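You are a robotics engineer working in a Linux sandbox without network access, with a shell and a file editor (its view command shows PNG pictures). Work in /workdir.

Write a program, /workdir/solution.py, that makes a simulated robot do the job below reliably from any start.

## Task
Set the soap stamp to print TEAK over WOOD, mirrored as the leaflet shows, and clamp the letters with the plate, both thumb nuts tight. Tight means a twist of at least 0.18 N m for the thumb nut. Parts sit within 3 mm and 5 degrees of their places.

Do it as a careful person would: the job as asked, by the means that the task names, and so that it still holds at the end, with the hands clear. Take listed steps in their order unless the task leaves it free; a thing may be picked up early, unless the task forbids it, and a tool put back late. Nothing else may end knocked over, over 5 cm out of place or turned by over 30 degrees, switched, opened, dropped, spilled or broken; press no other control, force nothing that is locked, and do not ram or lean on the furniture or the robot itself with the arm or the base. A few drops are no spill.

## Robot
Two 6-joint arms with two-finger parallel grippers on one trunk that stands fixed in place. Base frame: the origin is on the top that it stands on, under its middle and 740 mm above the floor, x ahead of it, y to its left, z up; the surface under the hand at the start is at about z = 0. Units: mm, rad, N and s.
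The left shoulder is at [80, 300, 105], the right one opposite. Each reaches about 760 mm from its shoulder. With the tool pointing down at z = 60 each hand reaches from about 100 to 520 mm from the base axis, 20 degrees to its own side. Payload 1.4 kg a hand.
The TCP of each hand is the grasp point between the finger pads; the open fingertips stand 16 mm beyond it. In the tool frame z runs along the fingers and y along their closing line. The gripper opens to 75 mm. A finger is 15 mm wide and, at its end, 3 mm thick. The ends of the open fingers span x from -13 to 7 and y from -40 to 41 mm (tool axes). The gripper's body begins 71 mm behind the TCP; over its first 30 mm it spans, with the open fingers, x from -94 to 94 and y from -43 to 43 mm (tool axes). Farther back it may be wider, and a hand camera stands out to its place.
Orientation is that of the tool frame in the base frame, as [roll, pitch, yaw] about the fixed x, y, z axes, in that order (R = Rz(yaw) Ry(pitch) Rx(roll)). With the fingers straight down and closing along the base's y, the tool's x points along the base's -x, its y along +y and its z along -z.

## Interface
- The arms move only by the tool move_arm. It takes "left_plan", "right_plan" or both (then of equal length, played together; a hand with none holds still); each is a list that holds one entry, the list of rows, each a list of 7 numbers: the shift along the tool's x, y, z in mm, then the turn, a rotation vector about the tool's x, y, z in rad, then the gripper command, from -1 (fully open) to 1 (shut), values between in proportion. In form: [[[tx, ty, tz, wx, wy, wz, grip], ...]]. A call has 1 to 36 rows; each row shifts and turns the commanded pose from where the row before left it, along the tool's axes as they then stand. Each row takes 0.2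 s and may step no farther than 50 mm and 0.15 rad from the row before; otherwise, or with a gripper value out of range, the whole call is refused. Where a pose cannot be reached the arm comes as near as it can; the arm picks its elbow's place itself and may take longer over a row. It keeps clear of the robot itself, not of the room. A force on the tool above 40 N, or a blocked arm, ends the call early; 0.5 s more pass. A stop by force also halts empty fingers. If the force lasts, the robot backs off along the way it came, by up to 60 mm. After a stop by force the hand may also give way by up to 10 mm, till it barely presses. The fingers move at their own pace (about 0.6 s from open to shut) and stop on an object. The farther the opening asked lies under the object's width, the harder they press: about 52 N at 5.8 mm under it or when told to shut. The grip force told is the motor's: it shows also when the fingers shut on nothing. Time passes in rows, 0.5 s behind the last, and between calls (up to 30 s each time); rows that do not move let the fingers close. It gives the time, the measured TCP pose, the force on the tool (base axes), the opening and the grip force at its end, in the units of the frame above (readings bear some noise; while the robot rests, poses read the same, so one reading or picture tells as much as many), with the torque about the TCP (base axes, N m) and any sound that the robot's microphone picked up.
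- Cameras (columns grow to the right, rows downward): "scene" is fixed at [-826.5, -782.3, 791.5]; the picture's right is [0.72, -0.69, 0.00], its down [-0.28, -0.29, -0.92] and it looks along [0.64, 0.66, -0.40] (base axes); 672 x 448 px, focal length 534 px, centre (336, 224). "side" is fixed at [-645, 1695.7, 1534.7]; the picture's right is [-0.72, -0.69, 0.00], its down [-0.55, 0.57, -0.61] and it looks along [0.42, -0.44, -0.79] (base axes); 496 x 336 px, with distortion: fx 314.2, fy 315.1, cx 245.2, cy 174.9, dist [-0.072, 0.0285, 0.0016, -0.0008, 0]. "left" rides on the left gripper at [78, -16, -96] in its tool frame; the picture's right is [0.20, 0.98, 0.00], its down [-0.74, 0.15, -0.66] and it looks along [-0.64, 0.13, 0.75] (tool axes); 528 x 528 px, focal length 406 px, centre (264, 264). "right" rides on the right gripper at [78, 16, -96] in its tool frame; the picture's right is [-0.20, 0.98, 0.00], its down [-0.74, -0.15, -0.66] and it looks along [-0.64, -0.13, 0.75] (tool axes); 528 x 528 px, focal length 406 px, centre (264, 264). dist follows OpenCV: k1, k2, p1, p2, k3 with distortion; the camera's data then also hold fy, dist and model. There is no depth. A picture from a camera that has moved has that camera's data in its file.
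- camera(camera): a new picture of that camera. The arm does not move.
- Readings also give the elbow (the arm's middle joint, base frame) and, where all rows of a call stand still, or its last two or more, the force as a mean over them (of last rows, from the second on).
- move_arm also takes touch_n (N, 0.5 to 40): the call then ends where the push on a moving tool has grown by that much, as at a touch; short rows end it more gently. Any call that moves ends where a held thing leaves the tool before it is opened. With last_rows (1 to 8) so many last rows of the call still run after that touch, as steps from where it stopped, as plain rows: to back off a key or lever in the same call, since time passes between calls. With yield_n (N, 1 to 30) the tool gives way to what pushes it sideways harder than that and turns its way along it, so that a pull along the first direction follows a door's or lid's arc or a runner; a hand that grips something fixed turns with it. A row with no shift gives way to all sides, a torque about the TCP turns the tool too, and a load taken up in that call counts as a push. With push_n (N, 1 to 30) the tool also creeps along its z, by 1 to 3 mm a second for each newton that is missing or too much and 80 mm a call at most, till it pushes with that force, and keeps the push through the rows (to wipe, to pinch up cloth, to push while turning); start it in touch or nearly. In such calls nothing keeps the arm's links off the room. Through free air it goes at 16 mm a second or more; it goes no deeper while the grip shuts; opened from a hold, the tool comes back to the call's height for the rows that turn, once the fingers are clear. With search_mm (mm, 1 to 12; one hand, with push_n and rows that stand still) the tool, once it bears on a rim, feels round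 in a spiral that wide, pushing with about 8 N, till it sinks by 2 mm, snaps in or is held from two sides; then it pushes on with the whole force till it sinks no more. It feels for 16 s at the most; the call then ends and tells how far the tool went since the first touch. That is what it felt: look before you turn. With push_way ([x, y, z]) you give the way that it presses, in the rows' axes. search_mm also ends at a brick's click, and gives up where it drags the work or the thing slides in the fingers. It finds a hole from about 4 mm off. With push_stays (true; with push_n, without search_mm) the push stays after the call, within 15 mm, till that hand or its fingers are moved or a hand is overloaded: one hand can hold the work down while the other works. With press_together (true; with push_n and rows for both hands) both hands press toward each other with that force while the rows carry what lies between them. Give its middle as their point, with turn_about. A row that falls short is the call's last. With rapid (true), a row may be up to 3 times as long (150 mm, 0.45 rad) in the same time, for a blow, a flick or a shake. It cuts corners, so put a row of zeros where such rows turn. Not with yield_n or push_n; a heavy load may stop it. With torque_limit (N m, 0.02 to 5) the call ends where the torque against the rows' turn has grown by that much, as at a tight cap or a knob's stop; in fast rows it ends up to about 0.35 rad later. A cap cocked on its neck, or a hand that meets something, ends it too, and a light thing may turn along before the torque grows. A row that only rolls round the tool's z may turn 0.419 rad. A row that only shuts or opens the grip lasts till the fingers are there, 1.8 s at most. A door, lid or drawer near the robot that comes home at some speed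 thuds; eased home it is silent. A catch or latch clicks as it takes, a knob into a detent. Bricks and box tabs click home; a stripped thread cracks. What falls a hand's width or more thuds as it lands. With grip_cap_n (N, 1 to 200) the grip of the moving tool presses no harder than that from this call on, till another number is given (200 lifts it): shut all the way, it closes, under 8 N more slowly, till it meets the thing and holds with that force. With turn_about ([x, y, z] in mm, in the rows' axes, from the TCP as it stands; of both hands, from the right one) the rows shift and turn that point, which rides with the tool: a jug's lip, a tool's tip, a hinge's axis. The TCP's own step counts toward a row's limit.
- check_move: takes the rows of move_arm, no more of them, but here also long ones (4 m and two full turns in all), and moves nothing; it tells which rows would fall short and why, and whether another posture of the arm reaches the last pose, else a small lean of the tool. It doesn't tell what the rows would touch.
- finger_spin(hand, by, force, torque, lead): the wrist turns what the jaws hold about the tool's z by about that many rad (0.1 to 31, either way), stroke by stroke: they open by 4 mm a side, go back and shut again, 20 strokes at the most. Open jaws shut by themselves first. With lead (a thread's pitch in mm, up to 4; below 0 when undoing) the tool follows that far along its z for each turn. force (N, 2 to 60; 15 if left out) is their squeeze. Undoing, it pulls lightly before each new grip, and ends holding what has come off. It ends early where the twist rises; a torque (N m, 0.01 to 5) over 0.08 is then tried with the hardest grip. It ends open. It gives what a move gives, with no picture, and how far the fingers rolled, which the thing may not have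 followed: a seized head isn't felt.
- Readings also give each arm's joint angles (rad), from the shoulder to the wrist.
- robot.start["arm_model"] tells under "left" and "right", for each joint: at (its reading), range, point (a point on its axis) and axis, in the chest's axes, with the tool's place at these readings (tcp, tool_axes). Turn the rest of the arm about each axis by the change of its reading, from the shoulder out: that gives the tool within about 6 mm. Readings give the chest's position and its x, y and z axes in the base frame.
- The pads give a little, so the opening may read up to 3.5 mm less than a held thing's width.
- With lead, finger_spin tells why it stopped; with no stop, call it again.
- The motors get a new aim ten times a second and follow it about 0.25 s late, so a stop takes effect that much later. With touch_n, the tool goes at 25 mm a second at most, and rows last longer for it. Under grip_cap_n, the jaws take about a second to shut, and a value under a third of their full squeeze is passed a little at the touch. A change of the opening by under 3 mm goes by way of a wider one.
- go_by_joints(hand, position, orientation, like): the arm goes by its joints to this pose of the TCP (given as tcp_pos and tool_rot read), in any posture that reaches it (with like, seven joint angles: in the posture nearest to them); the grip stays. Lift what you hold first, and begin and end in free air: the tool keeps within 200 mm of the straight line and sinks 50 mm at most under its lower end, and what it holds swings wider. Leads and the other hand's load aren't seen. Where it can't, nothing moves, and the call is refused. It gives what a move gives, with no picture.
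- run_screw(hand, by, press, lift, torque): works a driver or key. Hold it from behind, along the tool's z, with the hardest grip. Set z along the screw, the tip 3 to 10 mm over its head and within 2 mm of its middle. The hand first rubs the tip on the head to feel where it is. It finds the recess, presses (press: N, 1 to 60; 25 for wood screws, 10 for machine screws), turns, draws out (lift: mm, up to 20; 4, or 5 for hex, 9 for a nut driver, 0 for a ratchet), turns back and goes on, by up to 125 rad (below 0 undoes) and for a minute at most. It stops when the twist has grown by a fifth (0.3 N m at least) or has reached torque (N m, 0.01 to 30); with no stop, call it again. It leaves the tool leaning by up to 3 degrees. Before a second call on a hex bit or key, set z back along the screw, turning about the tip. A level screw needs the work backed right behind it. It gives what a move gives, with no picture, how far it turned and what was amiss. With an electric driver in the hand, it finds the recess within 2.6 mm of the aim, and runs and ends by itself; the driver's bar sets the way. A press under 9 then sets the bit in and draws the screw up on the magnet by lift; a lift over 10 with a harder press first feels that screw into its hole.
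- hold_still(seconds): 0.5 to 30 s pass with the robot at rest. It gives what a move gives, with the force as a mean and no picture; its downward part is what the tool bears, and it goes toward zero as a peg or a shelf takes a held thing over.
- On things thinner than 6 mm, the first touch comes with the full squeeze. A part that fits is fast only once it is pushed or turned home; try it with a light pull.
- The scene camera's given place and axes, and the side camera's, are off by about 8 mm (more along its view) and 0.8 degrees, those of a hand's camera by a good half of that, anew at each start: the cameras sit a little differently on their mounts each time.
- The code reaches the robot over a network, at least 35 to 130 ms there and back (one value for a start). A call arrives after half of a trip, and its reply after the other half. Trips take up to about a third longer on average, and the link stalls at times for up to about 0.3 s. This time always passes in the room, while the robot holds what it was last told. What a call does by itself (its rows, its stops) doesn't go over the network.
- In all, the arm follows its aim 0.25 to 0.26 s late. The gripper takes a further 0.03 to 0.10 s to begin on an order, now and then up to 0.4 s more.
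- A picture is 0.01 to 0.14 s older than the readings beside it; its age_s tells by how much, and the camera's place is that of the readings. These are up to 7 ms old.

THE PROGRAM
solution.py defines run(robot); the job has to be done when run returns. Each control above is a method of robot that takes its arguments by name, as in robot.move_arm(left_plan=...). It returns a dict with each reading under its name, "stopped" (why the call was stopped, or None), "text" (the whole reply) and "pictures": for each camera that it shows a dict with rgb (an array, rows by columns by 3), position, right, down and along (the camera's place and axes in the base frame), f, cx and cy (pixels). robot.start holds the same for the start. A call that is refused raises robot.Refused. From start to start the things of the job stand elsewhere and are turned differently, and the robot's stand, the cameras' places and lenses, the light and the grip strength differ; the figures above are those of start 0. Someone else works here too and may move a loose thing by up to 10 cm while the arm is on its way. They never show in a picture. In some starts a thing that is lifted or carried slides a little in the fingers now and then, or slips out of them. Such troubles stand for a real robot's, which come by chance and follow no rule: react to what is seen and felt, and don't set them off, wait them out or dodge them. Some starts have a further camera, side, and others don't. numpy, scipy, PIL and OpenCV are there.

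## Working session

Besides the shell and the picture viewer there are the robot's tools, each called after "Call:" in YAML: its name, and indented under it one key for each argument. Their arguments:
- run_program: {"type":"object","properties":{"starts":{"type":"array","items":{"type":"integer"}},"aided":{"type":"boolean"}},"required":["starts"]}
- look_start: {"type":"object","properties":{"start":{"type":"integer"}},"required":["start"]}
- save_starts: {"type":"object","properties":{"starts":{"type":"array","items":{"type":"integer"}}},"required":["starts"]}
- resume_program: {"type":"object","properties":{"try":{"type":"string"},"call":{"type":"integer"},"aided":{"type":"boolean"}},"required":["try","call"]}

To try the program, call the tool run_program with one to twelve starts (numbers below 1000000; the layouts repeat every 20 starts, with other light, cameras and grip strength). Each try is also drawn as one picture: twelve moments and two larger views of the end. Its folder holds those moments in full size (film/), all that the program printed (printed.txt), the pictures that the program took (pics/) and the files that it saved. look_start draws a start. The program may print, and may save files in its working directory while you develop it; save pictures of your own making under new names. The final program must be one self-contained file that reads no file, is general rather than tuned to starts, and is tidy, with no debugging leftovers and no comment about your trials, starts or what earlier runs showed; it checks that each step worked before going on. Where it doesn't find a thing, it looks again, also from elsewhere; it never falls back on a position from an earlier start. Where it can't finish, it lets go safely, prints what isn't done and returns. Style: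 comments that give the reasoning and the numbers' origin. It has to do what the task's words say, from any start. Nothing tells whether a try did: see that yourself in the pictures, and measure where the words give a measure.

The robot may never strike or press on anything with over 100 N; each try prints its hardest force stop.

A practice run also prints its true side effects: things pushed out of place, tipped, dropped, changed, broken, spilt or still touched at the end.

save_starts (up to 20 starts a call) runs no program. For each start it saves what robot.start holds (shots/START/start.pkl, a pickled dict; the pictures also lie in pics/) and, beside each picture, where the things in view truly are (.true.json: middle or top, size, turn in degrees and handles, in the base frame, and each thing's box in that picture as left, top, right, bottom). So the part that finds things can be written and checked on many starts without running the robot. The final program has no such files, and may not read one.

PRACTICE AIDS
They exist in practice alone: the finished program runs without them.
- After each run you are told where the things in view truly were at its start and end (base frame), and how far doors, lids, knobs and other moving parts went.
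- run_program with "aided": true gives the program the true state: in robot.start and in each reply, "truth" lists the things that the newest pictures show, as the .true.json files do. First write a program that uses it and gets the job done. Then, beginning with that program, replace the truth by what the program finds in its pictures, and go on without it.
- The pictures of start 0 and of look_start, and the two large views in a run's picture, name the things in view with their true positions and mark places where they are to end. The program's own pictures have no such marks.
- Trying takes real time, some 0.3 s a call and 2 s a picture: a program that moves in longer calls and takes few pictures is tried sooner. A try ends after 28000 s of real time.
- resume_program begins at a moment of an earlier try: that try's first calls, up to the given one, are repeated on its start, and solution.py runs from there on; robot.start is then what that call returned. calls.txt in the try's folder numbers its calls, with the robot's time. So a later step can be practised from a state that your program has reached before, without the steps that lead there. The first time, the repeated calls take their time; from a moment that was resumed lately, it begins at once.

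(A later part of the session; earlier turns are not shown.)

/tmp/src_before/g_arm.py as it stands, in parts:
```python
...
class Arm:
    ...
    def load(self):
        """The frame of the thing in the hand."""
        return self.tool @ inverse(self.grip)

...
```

Call:
run_program:
  starts: [52,53,54,55,56,57,58,59,40,45,49,51]
  aided: true

```text
start 52: the program ran to its end; ended at 907 s after 404 calls; force stops 0; side effects: none; picture: runs/020_start52/film.png
truly, at the start (base frame, mm): letter t block middle [434.0, -159.0, 26.0], turned -168.0 degrees; letter e block middle [150.0, 152.0, 17.0], turned 122.0 degrees; letter a block middle [298.0, -141.0, 26.0], turned 121.0 degrees; letter k block middle [235.0, 360.0, 26.0], turned 27.0 degrees; letter w block middle [427.0, 125.0, 26.0], turned -71.0 degrees; letter o block middle [260.0, -74.0, 26.0], turned 103.0 degrees; letter o block middle [457.0, 34.0, 26.0], turned 150.0 degrees; letter d block middle [447.0, 164.0, 26.0], turned 9.0 degrees; keeper plate middle [232.0, 120.0, 22.0], turned -90.0 degrees; thumb nut middle [280.0, 353.0, 17.0], turned 33.0 degrees; thumb nut middle [208.0, -85.0, 17.0], turned 81.0 degrees; letter l block middle [402.0, 340.0, 26.0], turned -90.0 degrees; letter i block middle [337.0, 395.0, 26.0], turned 90.0 degrees; letter n block middle [402.0, -155.0, 26.0], turned -90.0 degrees; type holder middle [347.0, 120.0, 24.0], turned -90.0 degrees; stamp board middle [317.0, 120.0, 10.0], turned -90.0 degrees
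truly, at the end (base frame, mm): letter t block middle [364.0, 93.0, 34.0], turned -90.0 degrees; letter e block middle [364.0, 110.0, 34.0], turned -91.0 degrees; letter a block middle [364.0, 128.0, 34.0], turned -91.0 degrees; letter w block middle [330.0, 93.0, 34.0], turned -90.0 degrees; letter o block middle [330.0, 111.0, 34.0], turned 89.0 degrees; letter o block middle [330.0, 129.0, 34.0], turned 90.0 degrees; letter d block middle [331.0, 147.0, 34.0], turned -91.0 degrees; keeper plate middle [346.0, 119.0, 27.0], turned -91.0 degrees; thumb nut middle [346.0, 46.0, 38.0], turned -63.0 degrees; thumb nut middle [348.0, 194.0, 38.0], turned -31.0 degrees; letter i block middle [337.0, 395.0, 26.0], turned 90.0 degrees; letter l block middle [402.0, 340.0, 26.0], turned -90.0 degrees; slat middle [97.0, -665.0, 9.0], turned -92.0 degrees; stamp board middle [317.0, 120.0, 10.0], turned -90.0 degrees; type holder middle [347.0, 120.0, 24.0], turned -91.0 degrees; letter n block middle [402.0, -155.0, 26.0], turned -90.0 degrees

start 53: the program ran to its end; ended at 1335 s after 658 calls; force stops 0; side effects: none; picture: runs/020_start53/film.png
truly, at the start (base frame, mm): letter t block middle [204.0, -167.0, 17.0], turned -160.0 degrees; letter e block middle [408.0, 123.0, 26.0], turned -174.0 degrees; letter a block middle [336.0, -291.0, 26.0], turned -141.0 degrees; letter k block middle [465.0, 311.0, 26.0], turned 9.0 degrees; letter w block middle [391.0, 289.0, 26.0], turned 38.0 degrees; letter o block middle [383.0, -269.0, 26.0], turned -105.0 degrees; letter o block middle [220.0, 9.0, 26.0], turned 168.0 degrees; letter d block middle [422.0, -177.0, 26.0], turned 103.0 degrees; keeper plate middle [282.0, -30.0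, 22.0], turned -90.0 degrees; thumb nut middle [374.0, 186.0, 17.0], turned 140.0 degrees; thumb nut middle [289.0, -274.0, 17.0], turned 140.0 degrees; letter n block middle [452.0, -305.0, 26.0], turned -90.0 degrees; letter i block middle [387.0, 245.0, 26.0], turned 90.0 degrees; letter l block middle [452.0, 190.0, 26.0], turned -90.0 degrees; type holder middle [397.0, -30.0, 24.0], turned -90.0 degrees; stamp board middle [367.0, -30.0, 10.0], turned -90.0 degrees
truly, at the end (base frame, mm): letter t block middle [414.0, -58.0, 34.0], turned -90.0 degrees; letter e block middle [414.0, -40.0, 34.0], turned -90.0 degrees; letter a block middle [414.0, -22.0, 34.0], turned -90.0 degrees; letter k block middle [414.0, -4.0, 34.0], turned -90.0 degrees; letter w block middle [380.0, -58.0, 34.0], turned -90.0 degrees; letter o block middle [380.0, -40.0, 34.0], turned -90.0 degrees; letter o block middle [380.0, -22.0, 34.0], turned -90.0 degrees; letter d block middle [380.0, -4.0, 34.0], turned -90.0 degrees; keeper plate middle [396.0, -30.0, 27.0], turned -90.0 degrees; thumb nut middle [397.0, -105.0, 38.0], turned -32.0 degrees; thumb nut middle [397.0, 43.0, 38.0], turned -67.0 degrees; letter i block middle [387.0, 245.0, 26.0], turned 90.0 degrees; letter n block middle [452.0, -305.0, 26.0], turned -90.0 degrees; letter l block middle [452.0, 190.0, 26.0], turned -90.0 degrees; stamp board middle [367.0, -30.0, 10.0], turned -90.0 degrees; slat middle [147.0, -815.0, 9.0], turned -92.0 degrees

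start 54: the program ran to its end; ended at 1804 s after 720 calls; force stops 0; side effects: none; picture: runs/020_start54/film.png
truly, at the start (base frame, mm): letter t block middle [139.0, -132.0, 17.0], turned 24.0 degrees; letter e block middle [442.0, -218.0, 26.0], turned 33.0 degrees; letter a block middle [482.0, -238.0, 26.0], turned -142.0 degrees; letter k block middle [471.0, 197.0, 26.0], turned -155.0 degrees; letter w block middle [362.0, 228.0, 26.0], turned 101.0 degrees; letter o block middle [180.0, -161.0, 9.0], turned 63.0 degrees; letter o block middle [516.0, 175.0, 26.0], turned 12.0 degrees; letter d block middle [319.0, -211.0, 26.0], turned 54.0 degrees; keeper plate middle [282.0, -80.0, 22.0], turned -90.0 degrees; thumb nut middle [335.0, 137.0, 17.0], turned 171.0 degrees; thumb nut middle [480.0, -397.0, 17.0], turned -26.0 degrees; letter n block middle [452.0, -355.0, 26.0], turned -90.0 degrees; letter i block middle [387.0, 195.0, 26.0], turned 90.0 degrees; letter l block middle [452.0, 140.0, 26.0], turned -90.0 degrees; type holder middle [397.0, -80.0, 24.0], turned -90.0 degrees; stamp board middle [367.0, -80.0, 10.0], turned -90.0 degrees
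truly, at the end (base frame, mm): letter t block middle [414.0, -107.0, 34.0], turned -90.0 degrees; letter e block middle [415.0, -90.0, 34.0], turned -90.0 degrees; letter a block middle [415.0, -72.0, 34.0], turned -89.0 degrees; letter w block middle [380.0, -108.0, 34.0], turned -90.0 degrees; letter o block middle [381.0, -72.0, 34.0], turned -90.0 degrees; letter o block middle [381.0, -90.0, 34.0], turned -90.0 degrees; letter d block middle [378.0, -53.0, 36.0], turned -90.0 degrees; keeper plate middle [282.0, -80.0, 22.0], turned -90.0 degrees; thumb nut middle [335.0, 137.0, 17.0], turned 171.0 degrees; thumb nut middle [480.0, -397.0, 17.0], turned -26.0 degrees; letter n block middle [452.0, -355.0, 26.0], turned -90.0 degrees; letter i block middle [387.0, 195.0, 26.0], turned 90.0 degrees; letter l block middle [452.0, 140.0, 26.0], turned -90.0 degrees; stamp board middle [367.0, -80.0, 10.0], turned -90.0 degrees; type holder middle [397.0, -81.0, 24.0], turned -90.0 degrees
truly, parts that move: door lever turns from 0 (shut) to 40 (open) degrees: -0 at the start, -0 to -0 on the way, -0 at the end
Stopped, as the next part is not to be found. Not done: letter D, plate, thumb nut, thumb nut.

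start 55: the program ran to its end; ended at 976 s after 434 calls; force stops 0; side effects: none; picture: runs/020_start55/film.png
truly, at the start (base frame, mm): letter t block middle [491.0, -86.0, 26.0], turned -127.0 degrees; letter e block middle [359.0, 282.0, 26.0], turned -137.0 degrees; letter a block middle [289.0, -221.0, 26.0], turned 119.0 degrees; letter k block middle [529.0, 307.0, 17.0], turned -24.0 degrees; letter w block middle [459.0, 65.0, 26.0], turned 103.0 degrees; letter o block middle [502.0, -325.0, 26.0], turned -110.0 degrees; letter o block middle [274.0, 171.0, 26.0], turned -118.0 degrees; letter d block middle [378.0, -350.0, 26.0], turned 62.0 degrees; keeper plate middle [282.0, -30.0, 22.0], turned -90.0 degrees; thumb nut middle [491.0, 218.0, 17.0], turned 6.0 degrees; thumb nut middle [209.0, -18.0, 12.0], turned 24.0 degrees; letter i block middle [387.0, 245.0, 26.0], turned 90.0 degrees; letter n block middle [452.0, -305.0, 26.0], turned -90.0 degrees; letter l block middle [452.0, 190.0, 26.0], turned -90.0 degrees; type holder middle [397.0, -30.0, 24.0], turned -90.0 degrees; stamp board middle [367.0, -30.0, 10.0], turned -90.0 degrees
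truly, at the end (base frame, mm): letter t block middle [414.0, -57.0, 34.0], turned -90.0 degrees; letter e block middle [414.0, -39.0, 34.0], turned -91.0 degrees; letter a block middle [414.0, -21.0, 34.0], turned -90.0 degrees; letter k block middle [414.0, -3.0, 34.0], turned -90.0 degrees; letter w block middle [380.0, -57.0, 34.0], turned -91.0 degrees; letter o block middle [380.0, -21.0, 34.0], turned -91.0 degrees; letter o block middle [380.0, -39.0, 34.0], turned 89.0 degrees; letter d block middle [380.0, -3.0, 34.0], turned -91.0 degrees; keeper plate middle [396.0, -29.0, 27.0], turned -91.0 degrees; thumb nut middle [398.0, 44.0, 38.0], turned -179.0 degrees; thumb nut middle [396.0, -104.0, 38.0], turned -33.0 degrees; letter i block middle [387.0, 245.0, 26.0], turned 90.0 degrees; letter n block middle [452.0, -305.0, 26.0], turned -90.0 degrees; letter l block middle [452.0, 190.0, 26.0], turned -90.0 degrees; stamp board middle [367.0, -30.0, 10.0], turned -90.0 degrees; slat middle [147.0, -815.0, 9.0], turned -92.0 degrees

start 56: the program ran to its end; ended at 1607 s after 792 calls; force stops 0; side effects: none; picture: runs/020_start56/film.png
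truly, at the start (base frame, mm): letter t block middle [373.0, -291.0, 26.0], turned 61.0 degrees; letter e block middle [386.0, 150.0, 26.0], turned -131.0 degrees; letter a block middle [493.0, -167.0, 26.0], turned 92.0 degrees; letter k block middle [479.0, -20.0, 26.0], turned -58.0 degrees; letter w block middle [192.0, 62.0, 8.0], turned -24.0 degrees; letter o block middle [314.0, -217.0, 26.0], turned -112.0 degrees; letter o block middle [382.0, 237.0, 26.0], turned -128.0 degrees; letter d block middle [492.0, -380.0, 26.0], turned 158.0 degrees; keeper plate middle [282.0, -80.0, 22.0], turned -90.0 degrees; thumb nut middle [333.0, 178.0, 17.0], turned 177.0 degrees; thumb nut middle [239.0, -266.0, 17.0], turned 46.0 degrees; letter n block middle [452.0, -355.0, 26.0], turned -90.0 degrees; letter i block middle [387.0, 195.0, 26.0], turned 90.0 degrees; letter l block middle [452.0, 140.0, 26.0], turned -90.0 degrees; type holder middle [397.0, -80.0, 24.0], turned -90.0 degrees; stamp board middle [367.0, -80.0, 10.0], turned -90.0 degrees
truly, at the end (base frame, mm): letter t block middle [414.0, -106.0, 34.0], turned -91.0 degrees; letter e block middle [415.0, -89.0, 34.0], turned -91.0 degrees; letter a block middle [415.0, -70.0, 34.0], turned -91.0 degrees; letter k block middle [415.0, -53.0, 34.0], turned -91.0 degrees; letter w block middle [380.0, -107.0, 34.0], turned -91.0 degrees; letter o block middle [381.0, -88.0, 34.0], turned -91.0 degrees; letter o block middle [381.0, -70.0, 34.0], turned -91.0 degrees; letter d block middle [381.0, -52.0, 34.0], turned -91.0 degrees; keeper plate middle [398.0, -79.0, 27.0], turned -91.0 degrees; thumb nut middle [398.0, -5.0, 38.0], turned -43.0 degrees; thumb nut middle [397.0, -153.0,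 38.0], turned -155.0 degrees; letter n block middle [452.0, -355.0, 26.0], turned -90.0 degrees; letter i block middle [388.0, 195.0, 26.0], turned 90.0 degrees; stamp board middle [367.0, -80.0, 10.0], turned -90.0 degrees; letter l block middle [452.0, 140.0, 26.0], turned -90.0 degrees; type holder middle [398.0, -79.0, 24.0], turned -91.0 degrees

start 57: the program ran to its end; ended at 1459 s after 727 calls; force stops 0; side effects: none; picture: runs/020_start57/film.png
truly, at the start (base frame, mm): letter t block middle [421.0, -96.0, 26.0], turned 150.0 degrees; letter e block middle [307.0, 315.0, 26.0], turned -156.0 degrees; letter a block middle [224.0, -23.0, 26.0], turned -172.0 degrees; letter k block middle [236.0, 202.0, 26.0], turned -48.0 degrees; letter w block middle [376.0, 289.0, 26.0], turned 57.0 degrees; letter o block middle [342.0, -191.0, 26.0], turned 177.0 degrees; letter o block middle [470.0, 367.0, 26.0], turned 68.0 degrees; letter d block middle [429.0, -253.0, 26.0], turned 1.0 degrees; keeper plate middle [282.0, 70.0, 22.0], turned -90.0 degrees; thumb nut middle [359.0, 245.0, 17.0], turned -139.0 degrees; thumb nut middle [291.0, -201.0, 17.0], turned -115.0 degrees; letter i block middle [387.0, 345.0, 26.0], turned 90.0 degrees; letter l block middle [452.0, 290.0, 26.0], turned -90.0 degrees; letter n block middle [452.0, -205.0, 26.0], turned -90.0 degrees; type holder middle [397.0, 70.0, 24.0], turned -90.0 degrees; stamp board middle [367.0, 70.0, 10.0], turned -90.0 degrees
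truly, at the end (base frame, mm): letter t block middle [415.0, 42.0, 34.0], turned -90.0 degrees; letter e block middle [415.0, 60.0, 34.0], turned -90.0 degrees; letter a block middle [415.0, 78.0, 34.0], turned -90.0 degrees; letter k block middle [416.0, 96.0, 34.0], turned -90.0 degrees; letter w block middle [381.0, 42.0, 34.0], turned -90.0 degrees; letter o block middle [381.0, 60.0, 34.0], turned -90.0 degrees; letter o block middle [381.0, 78.0, 34.0], turned -90.0 degrees; letter d block middle [382.0, 96.0, 34.0], turned -90.0 degrees; keeper plate middle [399.0, 70.0, 27.0], turned -90.0 degrees; thumb nut middle [398.0, 143.0, 38.0], turned 46.0 degrees; thumb nut middle [398.0, -5.0, 38.0], turned -151.0 degrees; letter i block middle [387.0, 345.0, 26.0], turned 90.0 degrees; slat middle [147.0, -715.0, 9.0], turned -92.0 degrees; letter n block middle [452.0, -205.0, 26.0], turned -90.0 degrees; stamp board middle [367.0, 70.0, 10.0], turned -90.0 degrees; type holder middle [398.0, 69.0, 24.0], turned -90.0 degrees

start 58: the program ran to its end; ended at 892 s after 438 calls; force stops 0; side effects: none; picture: runs/020_start58/film.png
truly, at the start (base frame, mm): letter t block middle [195.0, -145.0, 8.0], turned 162.0 degrees; letter e block middle [510.0, 340.0, 26.0], turned -101.0 degrees; letter a block middle [461.0, -96.0, 26.0], turned -65.0 degrees; letter k block middle [242.0, 257.0, 26.0], turned 84.0 degrees; letter w block middle [490.0, 247.0, 26.0], turned -60.0 degrees; letter o block middle [322.0, -192.0, 26.0], turned -101.0 degrees; letter o block middle [186.0, 27.0, 17.0], turned 43.0 degrees; letter d block middle [531.0, -183.0, 17.0], turned 163.0 degrees; keeper plate middle [282.0, 70.0, 22.0], turned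 -90.0 degrees; thumb nut middle [221.0, -72.0, 17.0], turned 52.0 degrees; thumb nut middle [357.0, -248.0, 17.0], turned -175.0 degrees; letter i block middle [387.0, 345.0, 26.0], turned 90.0 degrees; letter l block middle [452.0, 290.0, 26.0], turned -90.0 degrees; letter n block middle [452.0, -205.0, 26.0], turned -90.0 degrees; type holder middle [397.0, 70.0, 24.0], turned -90.0 degrees; stamp board middle [367.0, 70.0, 10.0], turned -90.0 degrees
truly, at the end (base frame, mm): letter t block middle [413.0, 44.0, 34.0], turned -90.0 degrees; letter e block middle [414.0, 62.0, 34.0], turned -90.0 degrees; letter a block middle [414.0, 80.0, 34.0], turned -90.0 degrees; letter k block middle [414.0, 98.0, 34.0], turned -90.0 degrees; letter w block middle [379.0, 44.0, 34.0], turned -91.0 degrees; letter o block middle [380.0, 62.0, 34.0], turned -90.0 degrees; letter o block middle [380.0, 80.0, 34.0], turned -90.0 degrees; letter d block middle [380.0, 98.0, 34.0], turned -90.0 degrees; keeper plate middle [396.0, 70.0, 28.0], turned -90.0 degrees; thumb nut middle [221.0, -74.0, 23.0], turned -1.0 degrees; thumb nut middle [397.0, 145.0, 38.0], turned 35.0 degrees; letter i block middle [387.0, 345.0, 26.0], turned 90.0 degrees; letter l block middle [452.0, 290.0, 26.0], turned -90.0 degrees; slat middle [147.0, -715.0, 9.0], turned -92.0 degrees; letter n block middle [452.0, -205.0, 26.0], turned -90.0 degrees; stamp board middle [367.0, 70.0, 10.0], turned -90.0 degrees
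Stopped, as there is no free spot to set a part down. Not done: thumb nut.

start 59: the program ran to its end; ended at 1225 s after 526 calls; force stops 0; side effects: none; picture: runs/020_start59/film.png
truly, at the start (base frame, mm): letter t block middle [285.0, -196.0, 26.0], turned 153.0 degrees; letter e block middle [410.0, 382.0, 26.0], turned 151.0 degrees; letter a block middle [171.0, 36.0, 17.0], turned -26.0 degrees; letter k block middle [382.0, 171.0, 26.0], turned -168.0 degrees; letter w block middle [549.0, 269.0, 9.0], turned 58.0 degrees; letter o block middle [408.0, -106.0, 26.0], turned 59.0 degrees; letter o block middle [422.0, 180.0, 26.0], turned 75.0 degrees; letter d block middle [232.0, -156.0, 26.0], turned -87.0 degrees; keeper plate middle [282.0, 20.0, 22.0], turned -90.0 degrees; thumb nut middle [493.0, 208.0, 17.0], turned -67.0 degrees; thumb nut middle [452.0, -147.0, 17.0], turned -34.0 degrees; letter i block middle [387.0, 295.0, 26.0], turned 90.0 degrees; letter n block middle [452.0, -255.0, 26.0], turned -90.0 degrees; letter l block middle [452.0, 240.0, 26.0], turned -90.0 degrees; type holder middle [397.0, 20.0, 24.0], turned -90.0 degrees; stamp board middle [367.0, 20.0, 10.0], turned -90.0 degrees
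truly, at the end (base frame, mm): letter t block middle [414.0, -7.0, 34.0], turned -90.0 degrees; letter e block middle [414.0, 11.0, 34.0], turned -91.0 degrees; letter a block middle [414.0, 29.0, 34.0], turned -91.0 degrees; letter k block middle [414.0, 47.0, 34.0], turned -91.0 degrees; letter w block middle [380.0, -6.0, 34.0], turned -91.0 degrees; letter o block middle [380.0, 11.0, 34.0], turned 89.0 degrees; letter o block middle [380.0, 30.0, 34.0], turned -91.0 degrees; letter d block middle [380.0, 47.0, 34.0], turned -91.0 degrees; keeper plate middle [396.0, 20.0, 27.0], turned -91.0 degrees; thumb nut middle [398.0, 94.0, 38.0], turned 89.0 degrees; thumb nut middle [396.0, -54.0, 38.0], turned 116.0 degrees; letter i block middle [387.0, 295.0, 26.0], turned 90.0 degrees; letter l block middle [452.0, 240.0, 26.0], turned -90.0 degrees; slat middle [147.0, -765.0, 9.0], turned -92.0 degrees; stamp board middle [367.0, 20.0, 10.0], turned -90.0 degrees

start 40: the program ran to its end; ended at 990 s after 448 calls; force stops 0; side effects: none; picture: runs/020_start40/film.png
truly, at the start (base frame, mm): letter t block middle [346.0, -278.0, 26.0], turned 33.0 degrees; letter e block middle [165.0, 0.0, 9.0], turned -94.0 degrees; letter a block middle [421.0, -383.0, 26.0], turned -78.0 degrees; letter k block middle [336.0, -57.0, 26.0], turned -48.0 degrees; letter w block middle [264.0, 120.0, 26.0], turned 81.0 degrees; letter o block middle [235.0, -161.0, 26.0], turned 84.0 degrees; letter o block middle [452.0, 311.0, 26.0], turned 144.0 degrees; keeper plate middle [282.0, -30.0, 22.0], turned -90.0 degrees; thumb nut middle [345.0, 149.0, 17.0], turned -12.0 degrees; thumb nut middle [291.0, -264.0, 17.0], turned -5.0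 degrees; letter n block middle [452.0, -305.0, 26.0], turned -90.0 degrees; letter i block middle [387.0, 245.0, 26.0], turned 90.0 degrees; letter l block middle [452.0, 190.0, 26.0], turned -90.0 degrees; type holder middle [397.0, -30.0, 24.0], turned -90.0 degrees; stamp board middle [367.0, -30.0, 10.0], turned -90.0 degrees; leaflet middle [632.0, -30.0, 133.0], turned -90.0 degrees
truly, at the end (base frame, mm): letter t block middle [414.0, -58.0, 34.0], turned -90.0 degrees; letter e block middle [415.0, -40.0, 34.0], turned -90.0 degrees; letter a block middle [415.0, -22.0, 34.0], turned -90.0 degrees; letter k block middle [415.0, -4.0, 34.0], turned -91.0 degrees; letter w block middle [381.0, -57.0, 34.0], turned -90.0 degrees; letter o block middle [381.0, -40.0, 34.0], turned 90.0 degrees; letter o block middle [381.0, -22.0, 34.0], turned 89.0 degrees; letter d block middle [381.0, -4.0, 34.0], turned -91.0 degrees; keeper plate middle [398.0, -31.0, 27.0], turned -90.0 degrees; thumb nut middle [398.0, 43.0, 38.0], turned -61.0 degrees; thumb nut middle [397.0, -105.0, 38.0], turned 147.0 degrees; letter i block middle [387.0, 245.0, 26.0], turned 90.0 degrees; letter n block middle [452.0, -305.0, 26.0], turned -90.0 degrees; letter l block middle [452.0, 190.0, 26.0], turned -90.0 degrees; slat middle [147.0, -815.0, 9.0], turned -92.0 degrees; stamp board middle [367.0, -30.0, 10.0], turned -90.0 degrees

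start 45: the program ran to its end; ended at 1032 s after 457 calls; force stops 0; side effects: none; picture: runs/020_start45/film.png
truly, at the start (base frame, mm): letter t block middle [252.0, -217.0, 26.0], turned 147.0 degrees; letter e block middle [199.0, 218.0, 26.0], turned -5.0 degrees; letter a block middle [460.0, -260.0, 26.0], turned 25.0 degrees; letter k block middle [448.0, 45.0, 26.0], turned -60.0 degrees; letter w block middle [311.0, 286.0, 26.0], turned 45.0 degrees; letter o block middle [369.0, -251.0, 26.0], turned 122.0 degrees; letter o block middle [175.0, 51.0, 26.0], turned -61.0 degrees; letter d block middle [319.0, -356.0, 26.0], turned 161.0 degrees; keeper plate middle [232.0, -30.0, 22.0], turned -90.0 degrees; thumb nut middle [172.0, -96.0, 17.0], turned 96.0 degrees; thumb nut middle [422.0, -21.0, 17.0], turned 123.0 degrees; letter n block middle [402.0, -305.0, 26.0], turned -90.0 degrees; letter i block middle [337.0, 245.0, 26.0], turned 90.0 degrees; letter l block middle [402.0, 190.0, 26.0], turned -90.0 degrees; type holder middle [347.0, -30.0, 24.0], turned -90.0 degrees; stamp board middle [317.0, -30.0, 10.0], turned -90.0 degrees
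truly, at the end (base frame, mm): letter t block middle [364.0, -58.0, 34.0], turned -91.0 degrees; letter e block middle [364.0, -39.0, 34.0], turned -91.0 degrees; letter a block middle [364.0, -22.0, 34.0], turned -91.0 degrees; letter k block middle [364.0, -4.0, 34.0], turned -91.0 degrees; letter w block middle [329.0, -57.0, 34.0], turned -91.0 degrees; letter o block middle [330.0, -39.0, 34.0], turned 90.0 degrees; letter o block middle [330.0, -21.0, 34.0], turned -91.0 degrees; letter d block middle [330.0, -3.0, 34.0], turned -90.0 degrees; keeper plate middle [347.0, -30.0, 27.0], turned -91.0 degrees; thumb nut middle [346.0, -104.0, 38.0], turned -90.0 degrees; thumb nut middle [348.0, 44.0, 38.0], turned 87.0 degrees; letter i block middle [337.0, 245.0, 26.0], turned 90.0 degrees; letter n block middle [402.0, -305.0, 26.0], turned -90.0 degrees; letter l block middle [402.0, 190.0, 26.0], turned -90.0 degrees; stamp board middle [317.0, -30.0, 10.0], turned -90.0 degrees; type holder middle [347.0, -30.0, 24.0], turned -91.0 degrees

start 49: the program ran to its end; ended at 1009 s after 451 calls; force stops 0; side effects: none; picture: runs/020_start49/film.png
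truly, at the start (base frame, mm): letter e block middle [101.0, -53.0, 17.0], turned 120.0 degrees; letter a block middle [173.0, -121.0, 26.0], turned 17.0 degrees; letter k block middle [174.0, 148.0, 26.0], turned 103.0 degrees; letter w block middle [298.0, 203.0, 26.0], turned -178.0 degrees; letter o block middle [244.0, -248.0, 26.0], turned -110.0 degrees; letter o block middle [532.0, 221.0, 17.0], turned 154.0 degrees; letter d block middle [418.0, -45.0, 26.0], turned 57.0 degrees; keeper plate middle [232.0, -30.0, 22.0], turned -90.0 degrees; thumb nut middle [407.0, 112.0, 17.0], turned -115.0 degrees; thumb nut middle [256.0, -329.0, 17.0], turned 63.0 degrees; letter n block middle [402.0, -305.0, 26.0], turned -90.0 degrees; letter i block middle [337.0, 245.0, 26.0], turned 90.0 degrees; letter l block middle [402.0, 190.0, 26.0], turned -90.0 degrees; type holder middle [347.0, -30.0, 24.0], turned -90.0 degrees; stamp board middle [317.0, -30.0, 10.0], turned -90.0 degrees; leaflet middle [582.0, -30.0, 133.0], turned -90.0 degrees
truly, at the end (base frame, mm): letter t block middle [363.0, -57.0, 34.0], turned -91.0 degrees; letter e block middle [364.0, -40.0, 34.0], turned -90.0 degrees; letter a block middle [364.0, -21.0, 34.0], turned -91.0 degrees; letter k block middle [364.0, -3.0, 34.0], turned -91.0 degrees; letter w block middle [329.0, -57.0, 34.0], turned -91.0 degrees; letter o block middle [329.0, -39.0, 34.0], turned -91.0 degrees; letter o block middle [330.0, -21.0, 34.0], turned -90.0 degrees; letter d block middle [330.0, -3.0, 34.0], turned -91.0 degrees; keeper plate middle [347.0, -29.0, 27.0], turned -90.0 degrees; thumb nut middle [348.0, 44.0, 38.0], turned 61.0 degrees; thumb nut middle [346.0, -104.0, 38.0], turned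 57.0 degrees; letter i block middle [337.0, 245.0, 26.0], turned 90.0 degrees; letter n block middle [402.0, -305.0, 26.0], turned -90.0 degrees; letter l block middle [402.0, 190.0, 26.0], turned -90.0 degrees; stamp board middle [317.0, -30.0, 10.0], turned -90.0 degrees; type holder middle [347.0, -30.0, 24.0], turned -91.0 degrees

start 51: the program ran to its end; ended at 1352 s after 652 calls; force stops 0; side effects: none; picture: runs/020_start51/film.png
truly, at the start (base frame, mm): letter t block middle [395.0, -146.0, 26.0], turned 157.0 degrees; letter e block middle [310.0, -50.0, 26.0], turned 63.0 degrees; letter a block middle [369.0, -298.0, 26.0], turned 135.0 degrees; letter k block middle [506.0, 0.0, 26.0], turned -94.0 degrees; letter w block middle [322.0, 314.0, 26.0], turned -139.0 degrees; letter o block middle [436.0, -152.0, 26.0], turned 135.0 degrees; letter o block middle [633.0, 323.0, 17.0], turned -61.0 degrees; letter d block middle [307.0, -145.0, 26.0], turned -99.0 degrees; keeper plate middle [282.0, 70.0, 22.0], turned -90.0 degrees; thumb nut middle [457.0, 361.0, 17.0], turned -161.0 degrees; thumb nut middle [319.0, 198.0, 17.0], turned 160.0 degrees; letter i block middle [387.0, 345.0, 26.0], turned 90.0 degrees; letter l block middle [452.0, 290.0, 26.0], turned -90.0 degrees; letter n block middle [452.0, -205.0, 26.0], turned -90.0 degrees; type holder middle [397.0, 70.0, 24.0], turned -90.0 degrees; stamp board middle [367.0, 70.0, 10.0], turned -90.0 degrees
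truly, at the end (base frame, mm): letter t block middle [414.0, 42.0, 34.0], turned -91.0 degrees; letter e block middle [414.0, 60.0, 34.0], turned -91.0 degrees; letter a block middle [414.0, 78.0, 34.0], turned -91.0 degrees; letter k block middle [414.0, 96.0, 34.0], turned -90.0 degrees; letter w block middle [380.0, 43.0, 34.0], turned -91.0 degrees; letter o block middle [380.0, 79.0, 34.0], turned 89.0 degrees; letter o block middle [380.0, 61.0, 34.0], turned 89.0 degrees; letter d block middle [381.0, 96.0, 34.0], turned -91.0 degrees; keeper plate middle [397.0, 69.0, 27.0], turned -91.0 degrees; thumb nut middle [396.0, -5.0, 38.0], turned 119.0 degrees; thumb nut middle [398.0, 143.0, 38.0], turned 89.0 degrees; letter i block middle [387.0, 345.0, 26.0], turned 90.0 degrees; letter l block middle [452.0, 290.0, 26.0], turned -90.0 degrees; slat middle [147.0, -715.0, 9.0], turned -92.0 degrees; stamp board middle [367.0, 70.0, 10.0], turned -90.0 degrees; type holder middle [397.0, 69.0, 24.0], turned -91.0 degrees
```

```bash
cd /workdir; for s in 52 53 54 55 56 57 58 59 40 45 49 51; do echo "== $s $(tail -1 runs/020_start$s/log.txt)"; grep -E "SETBACK" runs/020_start$s/log.txt | cut -c1-110 | head -8; done; sed -n '/STATE plate/,$p' runs/020_start58/log.txt | grep -v -E "stroke|stud" | cut -c1-180
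```

```text
== 52 [c404 p95 t907] END real 1049 cpu 52
== 53 [c658 p93 t1335] END real 1502 cpu 43
[c71 p31 t143] SETBACK there is no free way
== 54 [c720 p247 t1804] END real 1470 cpu 125
[c170 p57 t325] SETBACK that pose is out of reach
[c369 p104 t747] SETBACK it does not stand right in its pocket
== 55 [c434 p101 t976] END real 1085 cpu 48
== 56 [c792 p129 t1607] END real 1705 cpu 68
[c144 p51 t286] SETBACK it lies otherwise than it seemed to
[c192 p64 t373] SETBACK that pose is out of reach
== 57 [c727 p108 t1459] END real 1585 cpu 47
[c110 p42 t210] SETBACK it is not where it was
== 58 [c438 p117 t892] END real 947 cpu 50
[c361 p110 t657] SETBACK it is not where it was
== 59 [c526 p127 t1225] END real 1294 cpu 67
[c59 p28 t129] SETBACK stopped in row 21 (right hand): the held thing left the tool; the commanded pose is now
[c121 p48 t281] SETBACK it is not where it was
[c222 p75 t476] SETBACK that pose is out of reach
== 40 [c448 p104 t990] END real 1071 cpu 49
== 45 [c457 p108 t1032] END real 1159 cpu 55
[c57 p27 t122] SETBACK stopped in row 19 (right hand): the held thing left the tool; the commanded pose is now
== 49 [c451 p106 t1009] END real 1101 cpu 50
== 51 [c652 p126 t1352] END real 1440 cpu 58
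[c86 p35 t176] SETBACK that pose is out of reach
[c100 p39 t206] SETBACK that pose is out of reach
[c217 p69 t431] SETBACK stopped in row 10 (right hand): the held thing left the tool; the commanded pose is no
[c273 p86 t545] SETBACK stopped in row 18 (right hand): the held thing left the tool; the commanded pose is no
[c292 p92 t587] SETBACK the fingers did not close on it
[c340 p104 t618] STATE plate at call 340
[c340 p104 t618] PLAN red None 0.00 w3.0 [ 355. -251.   17.] yaw 4 tilt 0 | true nut d=[ 0.4 -0.   0.1] yaw -175.0 tilt 0
[c340 p104 t618]      right relay 40.0 [0. 0. 0.] grip [ 0.  0. 23.] z [ 0.  0. -1.] joints [ 11.  18. 105.  56.  88. -10.] cpu 45
[c343 p105 t627]   take None 0.00 w3.2 [-0.09 -0.88  0.21] [-0.   -0.   -0.74] | true nut d=[ 0.4 -0.9  0.3] yaw -175.0 tilt 0
[c345 p106 t629]   take None 0.00 w3.8 [ 0.03 -1.6  -0.11] [-0.   -0.   -0.27] | true nut d=[ 0.5 -1.6 -0. ] yaw -175.0 tilt 0
[c347 p106 t632]   grip w 26.2 miss [ 0.17 -0.44  0.94] [ 0.2  -0.06 -0.36] f [-0.6  0.6  0.2]
[c349 p107 t633]   fit hold 0.68 47 [0.39 0.24 1.33] [-0.17  0.03  0.17]
[c351 p108 t638]   fit hold 0.66 45 [-0.42  0.09  0.74] [ 0.17 -0.05  0.12]
[c352 p108 t640]   down at [289.  60.  27.] dz 4.41 f [ 0.7 -1.9  7. ]
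[c355 p108 t644] PLAN red None 0.00 w2.3 [222. -72.  13.] yaw -3 tilt 0 | true nut d=[  0.4   3.5 -10.4] yaw -1.0 tilt 90
[c355 p108 t644]      left direct 40.0 [0. 0. 0.] grip [ 0.  0. 23.] z [ 0.  0. -1.] joints [ 59.  29.  90.  61.  90. 103.] cpu 46
[c361 p110 t657] SETBACK it is not where it was
[c361 p110 t657] PLAN red None 0.00 w2.4 [290.  60.  16.] yaw -13 tilt 0 | true nut d=[ 0.7 -1.7 -0.5] yaw 165.0 tilt 0
[c361 p110 t657]      left direct 40.0 [0. 0. 0.] grip [ 0.  0. 23.] z [ 0.  0. -1.] joints [ 38.  19. 104.  58.  90.  72.] cpu 47
[c363 p111 t660]   take None 0.00 w3.5 [-0.68  1.04  1.73] [ 0.  -0.  -3.7] | true nut d=[ 0.3 -0.5  1.2] yaw 165.0 tilt 0
[c365 p112 t662]   take None 0.00 w3.8 [-1.7   0.33  2.42] [ 0.   -0.   -4.91] | true nut d=[-0.9 -1.   1.9] yaw 165.0 tilt 0
[c367 p112 t665]   grip w 26.2 miss [ 0.61 -0.21  1.18] [-0.29  0.05 -0.  ] f [0.2 0.2 0.3]
[c369 p113 t666]   fit hold 0.73 51 [-1.39 -0.24 -0.17] [ 0.29 -0.52  0.14]
[c371 p114 t672]   fit hold 0.57 32 [ 0.18  0.49 -0.43] [ 0.53 -0.27 -0.1 ]
[c371 p114 t672]   fit holder 0.76 88 [-2.18 -0.15  1.48] [-0.33 -0.46 -0.41]
[c421 p114 t860] move_arm stop: stopped in row 10 (left hand): the torque grew by the amount asked; the commanded pose is now the measured one | stopped in row 10 (left hand): the 
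[c422 p114 t862]    twist [-0.25  0.33 -0.1   0.05 -0.1   2.57] [0.07 0.35 0.25] [ 0.7 -0.6  1.3] 25.9
[c425 p114 t866] PLAN red None 0.00 w1.7 [225. -70.  16.] yaw 1 tilt 96 | true nut d=[ 3.4  6.6 -6.6] yaw -1.0 tilt 90
[c425 p114 t866]      right relay 43.0 [-15.   0.   0.] grip [-2.4  8.9 20. ] z [ 0.2  -0.76 -0.62] joints [ 61. -19. 150.  12.  90. -40.] cpu 48
[c428 p115 t875]   take None 0.00 w2.4 [-0.79  6.12 -0.79] [-6.43 -2.72  6.73] | true nut d=[1.1 6.6 0.2] yaw -1.0 tilt 90
[c430 p116 t878]   take None 0.00 w3.0 [-1.82  6.33 -0.9 ] [-6.39 -2.53  6.72] | true nut d=[0.1 6.7 0.3] yaw -1.0 tilt 90
[c432 p116 t880]   grip w 26.6 miss [-0.11  0.82  0.15] [-0.06 -0.11 -0.1 ] f [-0.6 -1.4  0.6]
[c434 p117 t882]   fit hold 0.39 26 [ 0.09  1.91 -0.76] [-0.55 -0.4   0.26]
[c434 p117 t882]   fit hold 0.71 27 [-0.07  1.28  4.22] [-12.13  -3.44  -0.24]
[c438 p117 t892] END real 947 cpu 50
```

```bash
cd /workdir; n=$(grep -n "PLAN brass D" runs/020_start54/log.txt | head -1 | cut -d: -f1); sed -n "$n,\$p" runs/020_start54/log.txt | cut -c1-150 | head -75
```

```text
[c325 p91 t668] PLAN brass D 2.21 w5.1 [ 309. -222.   24.] yaw 50 tilt 0 | true  d  d=[ 0.7 -2.2 -1.7] yaw 54.0 tilt 0
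[c325 p91 t668]      right relay 28.0 [0. 0. 0.] grip [-1.5  0.  36. ] z [ 0.  0. -1.] joints [ 23.   9. 113.  55.  88. -27.] cpu 47
[c327 p92 t672]   take D 2.53 w4.6 [ 0.18 -1.18  1.57] [-0.   -0.    1.97] | true  d  d=[ 1.8 -2.8 -0.1] yaw 54.0 tilt 0
[c329 p93 t674]   take D 2.48 w5.1 [ 1.67 -0.63 -0.86] [-0.   -0.    2.24] | true  d  d=[ 2.3 -1.3 -2.6] yaw 54.0 tilt 0
[c331 p93 t677]   grip w 13.3 miss [ 0.13  0.37 -0.36] [-0.06  0.21  0.02] f [-0.3 -0.3  1.4]
[c333 p94 t678]   fit hold 0.77 46 [-1.2  -0.76  0.29] [ 0.46  0.43 -0.07]
[c335 p95 t684]   fit hold 0.78 50 [-0.16  0.34  0.3 ] [ 0.16 -0.04  0.79]
[c336 p95 t686]   down at [320.  31.  40.] dz 1.36 f [3.2 1.  7.7]
[c339 p95 t690] PLAN brass D 2.48 w2.0 [320.  31.  26.] yaw -44 tilt 0 | true  d  d=[-1.1 -1.2  0.4] yaw -44.0 tilt 0
[c339 p95 t690]      right direct 28.0 [0. 0. 0.] grip [ 1.5 -0.  36. ] z [ 0.  0. -1.] joints [ 58.  37.  73.  67.  88. -77.] cpu 48
[c341 p96 t696]   take D 2.65 w4.9 [ 0.4   1.39 -0.38] [ 0.    0.   -1.78] | true  d  d=[ 0.2 -0.4 -0. ] yaw -44.0 tilt 0
[c343 p97 t699]   take D 2.52 w4.0 [ 0.06  1.57 -3.24] [ 0.    0.   -1.01] | true  d  d=[ 0.  -0.1 -2.9] yaw -44.0 tilt 0
[c345 p97 t702]   grip w 13.1 miss [-0.12  0.32  2.08] [ 0.   -0.07 -0.16] f [-0.4 -1.5  0.9]
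[c347 p98 t703]   fit hold 0.78 50 [0.34 0.72 0.57] [-0.54 -0.01 -0.17]
[c349 p99 t708]   fit hold 0.85 50 [0.21 0.28 0.59] [-0.69  0.24  0.37]
[c349 p99 t708]   fit holder 0.70 55 [1.91 1.57 0.56] [-0.77 -0.05 -0.19]
[c350 p99 t709]     over [2.89 3.42 3.11] f [-3.06  2.32  0.33]
[c351 p99 t711]     touch [ 2.88  3.67 -4.03] f [-1.14  1.53  3.22]
[c352 p99 t713]     slid [-1.2  -1.2  -4.53] f [-0.05  2.09  0.93]
[c353 p99 t719]     down [  0.11   0.71 -10.29] f [-0.79 -0.35  2.5 ]
[c358 p100 t724]   fit holder 0.82 58 [2.13 0.95 1.53] [ 0.3  -0.42 -0.32]
[c358 p100 t724]    letter D 0.35 0.56
[c361 p101 t728]   fit holder 0.95 69 [0.4  0.75 1.36] [ 0.2  -0.58 -0.28]
[c361 p101 t728]    letter D 0.45 0.56
[c363 p102 t732]   fit holder 0.94 169 [ 0.63  1.61 -0.09] [ 0.11  0.12 -0.07]
[c363 p102 t732]    letter D 0.31 0.72
[c367 p103 t743]   fit holder 0.93 117 [ 2.45 -0.26  0.4 ] [-0.14 -0.07 -0.05]
[c367 p103 t743]    letter D 0.13 0.39
[c369 p104 t747]   fit holder 0.90 138 [0.75 0.65 0.2 ] [0.06 0.29 0.26]
[c369 p104 t747]    letter D 0.18 0.65
[c369 p104 t747] SETBACK it does not stand right in its pocket
[c720 p247 t1804] END real 1470 cpu 125
```

```bash
cd /workdir; python3 dev/ov.py 020_start54 99:holder 100 101 102 103 104 g=0.7 w=520 cols=3; cp pics/m.png pics/m1.png; cat dev/w3.py | head -20; python3 - <<'E'
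import pickle
L,M=pickle.load(open('/workdir/runs/020_start54/meta.pkl','rb'))
for m in M[97:106]+M[-1:]: print(m['pic'],[t for t in m['now'] if t['name']=='letter d block'])
L,M=pickle.load(open('/workdir/runs/020_start58/meta.pkl','rb'))
l=None
for m in M:
    t=[(t['centre'],t['tilt']) for t in m['now'] if t['name']=='thumb nut' and t['centre'][0]<250]
    if t and t!=l: print(m['pic'],m['call'],t);l=t
E
```

```text
def dbg(*a):pass
exec(open('/workdir/dev/lib.py').read())
run=sys.argv[1];M=load_run(run);pt=np.array([float(x) for x in sys.argv[2].split(',')]);ims=[]
for m in M:
    s=load_shot(m,[k for k in M if k['side']==m['side']][-1]) if norm(m['camera'][:3,3]-pt)<330 else None
    if s is None: continue
    u=s.pixel_of(pt)
    if (u<15).any() or (u>513).any() or not s.look_up(s.open_view(),u[None])[0]: continue
    s.rgb=255*(np.clip(s.rgb,0,255)/255)**.7
    im=big(s,2);d=norm(s.camera[:3,3]-pt)
    for c,f,l,ip in M[min(m['pic'],len(M)-1)]['things']:
        if norm(f[:3,3]-pt)<35:
            for p in s.project(s.seen_from_here(f),_SH[c].corners): cv2.circle(im,tuple(((p+.5)*2).astype(int)),1,(255,0,255),-1)
    ims.append(label(cropat(im,u,100,2),f"p{m['pic']} {m['side'][0]} {d:.0f}"))
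mont(ims[:32],8);print(len(ims))
98 [{'name': 'letter d block', 'centre': [327.0, 43.0, 35.0], 'size': [15.0, 20.0, 34.0], 'yaw': -44.0, 'tilt': 0, 'foot_top_z': [18.0, 52.0]}]
99 [{'name': 'letter d block', 'centre': [376.0, -43.0, 56.0], 'size': [15.0, 20.0, 34.0], 'yaw': -90.0, 'tilt': 10, 'foot_top_z': [37.0, 75.0]}]
100 [{'name': 'letter d block', 'centre': [378.0, -53.0, 36.0], 'size': [15.0, 20.0, 34.0], 'yaw': -90.0, 'tilt': 9, 'foot_top_z': [17.0, 55.0]}]
101 [{'name': 'letter d block', 'centre': [378.0, -53.0, 36.0], 'size': [15.0, 20.0, 34.0], 'yaw': -90.0, 'tilt': 9, 'foot_top_z': [17.0, 55.0]}]
102 [{'name': 'letter d block', 'centre': [378.0, -53.0, 36.0], 'size': [15.0, 20.0, 34.0], 'yaw': -90.0, 'tilt': 9, 'foot_top_z': [17.0, 55.0]}]
103 [{'name': 'letter d block', 'centre': [378.0, -53.0, 36.0], 'size': [15.0, 20.0, 34.0], 'yaw': -90.0, 'tilt': 9, 'foot_top_z': [17.0, 55.0]}]
104 [{'name': 'letter d block', 'centre': [378.0, -53.0, 36.0], 'size': [15.0, 20.0, 34.0], 'yaw': -90.0, 'tilt': 9, 'foot_top_z': [17.0, 55.0]}]
105 [{'name': 'letter d block', 'centre': [378.0, -53.0, 36.0], 'size': [15.0, 20.0, 34.0], 'yaw': -90.0, 'tilt': 9, 'foot_top_z': [17.0, 55.0]}]
106 [{'name': 'letter d block', 'centre': [378.0, -53.0, 36.0], 'size': [15.0, 20.0, 34.0], 'yaw': -90.0, 'tilt': 9, 'foot_top_z': [17.0, 55.0]}]
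247 [{'name': 'letter d block', 'centre': [378.0, -53.0, 36.0], 'size': [15.0, 20.0, 34.0], 'yaw': -90.0, 'tilt': 9, 'foot_top_z': [17.0, 55.0]}]
1 1 [([221.0, -72.0, 17.0], 0)]
39 96 [([221.0, -75.0, 23.0], 90)]
117 434 [([221.0, -74.0, 34.0], 90)]
```

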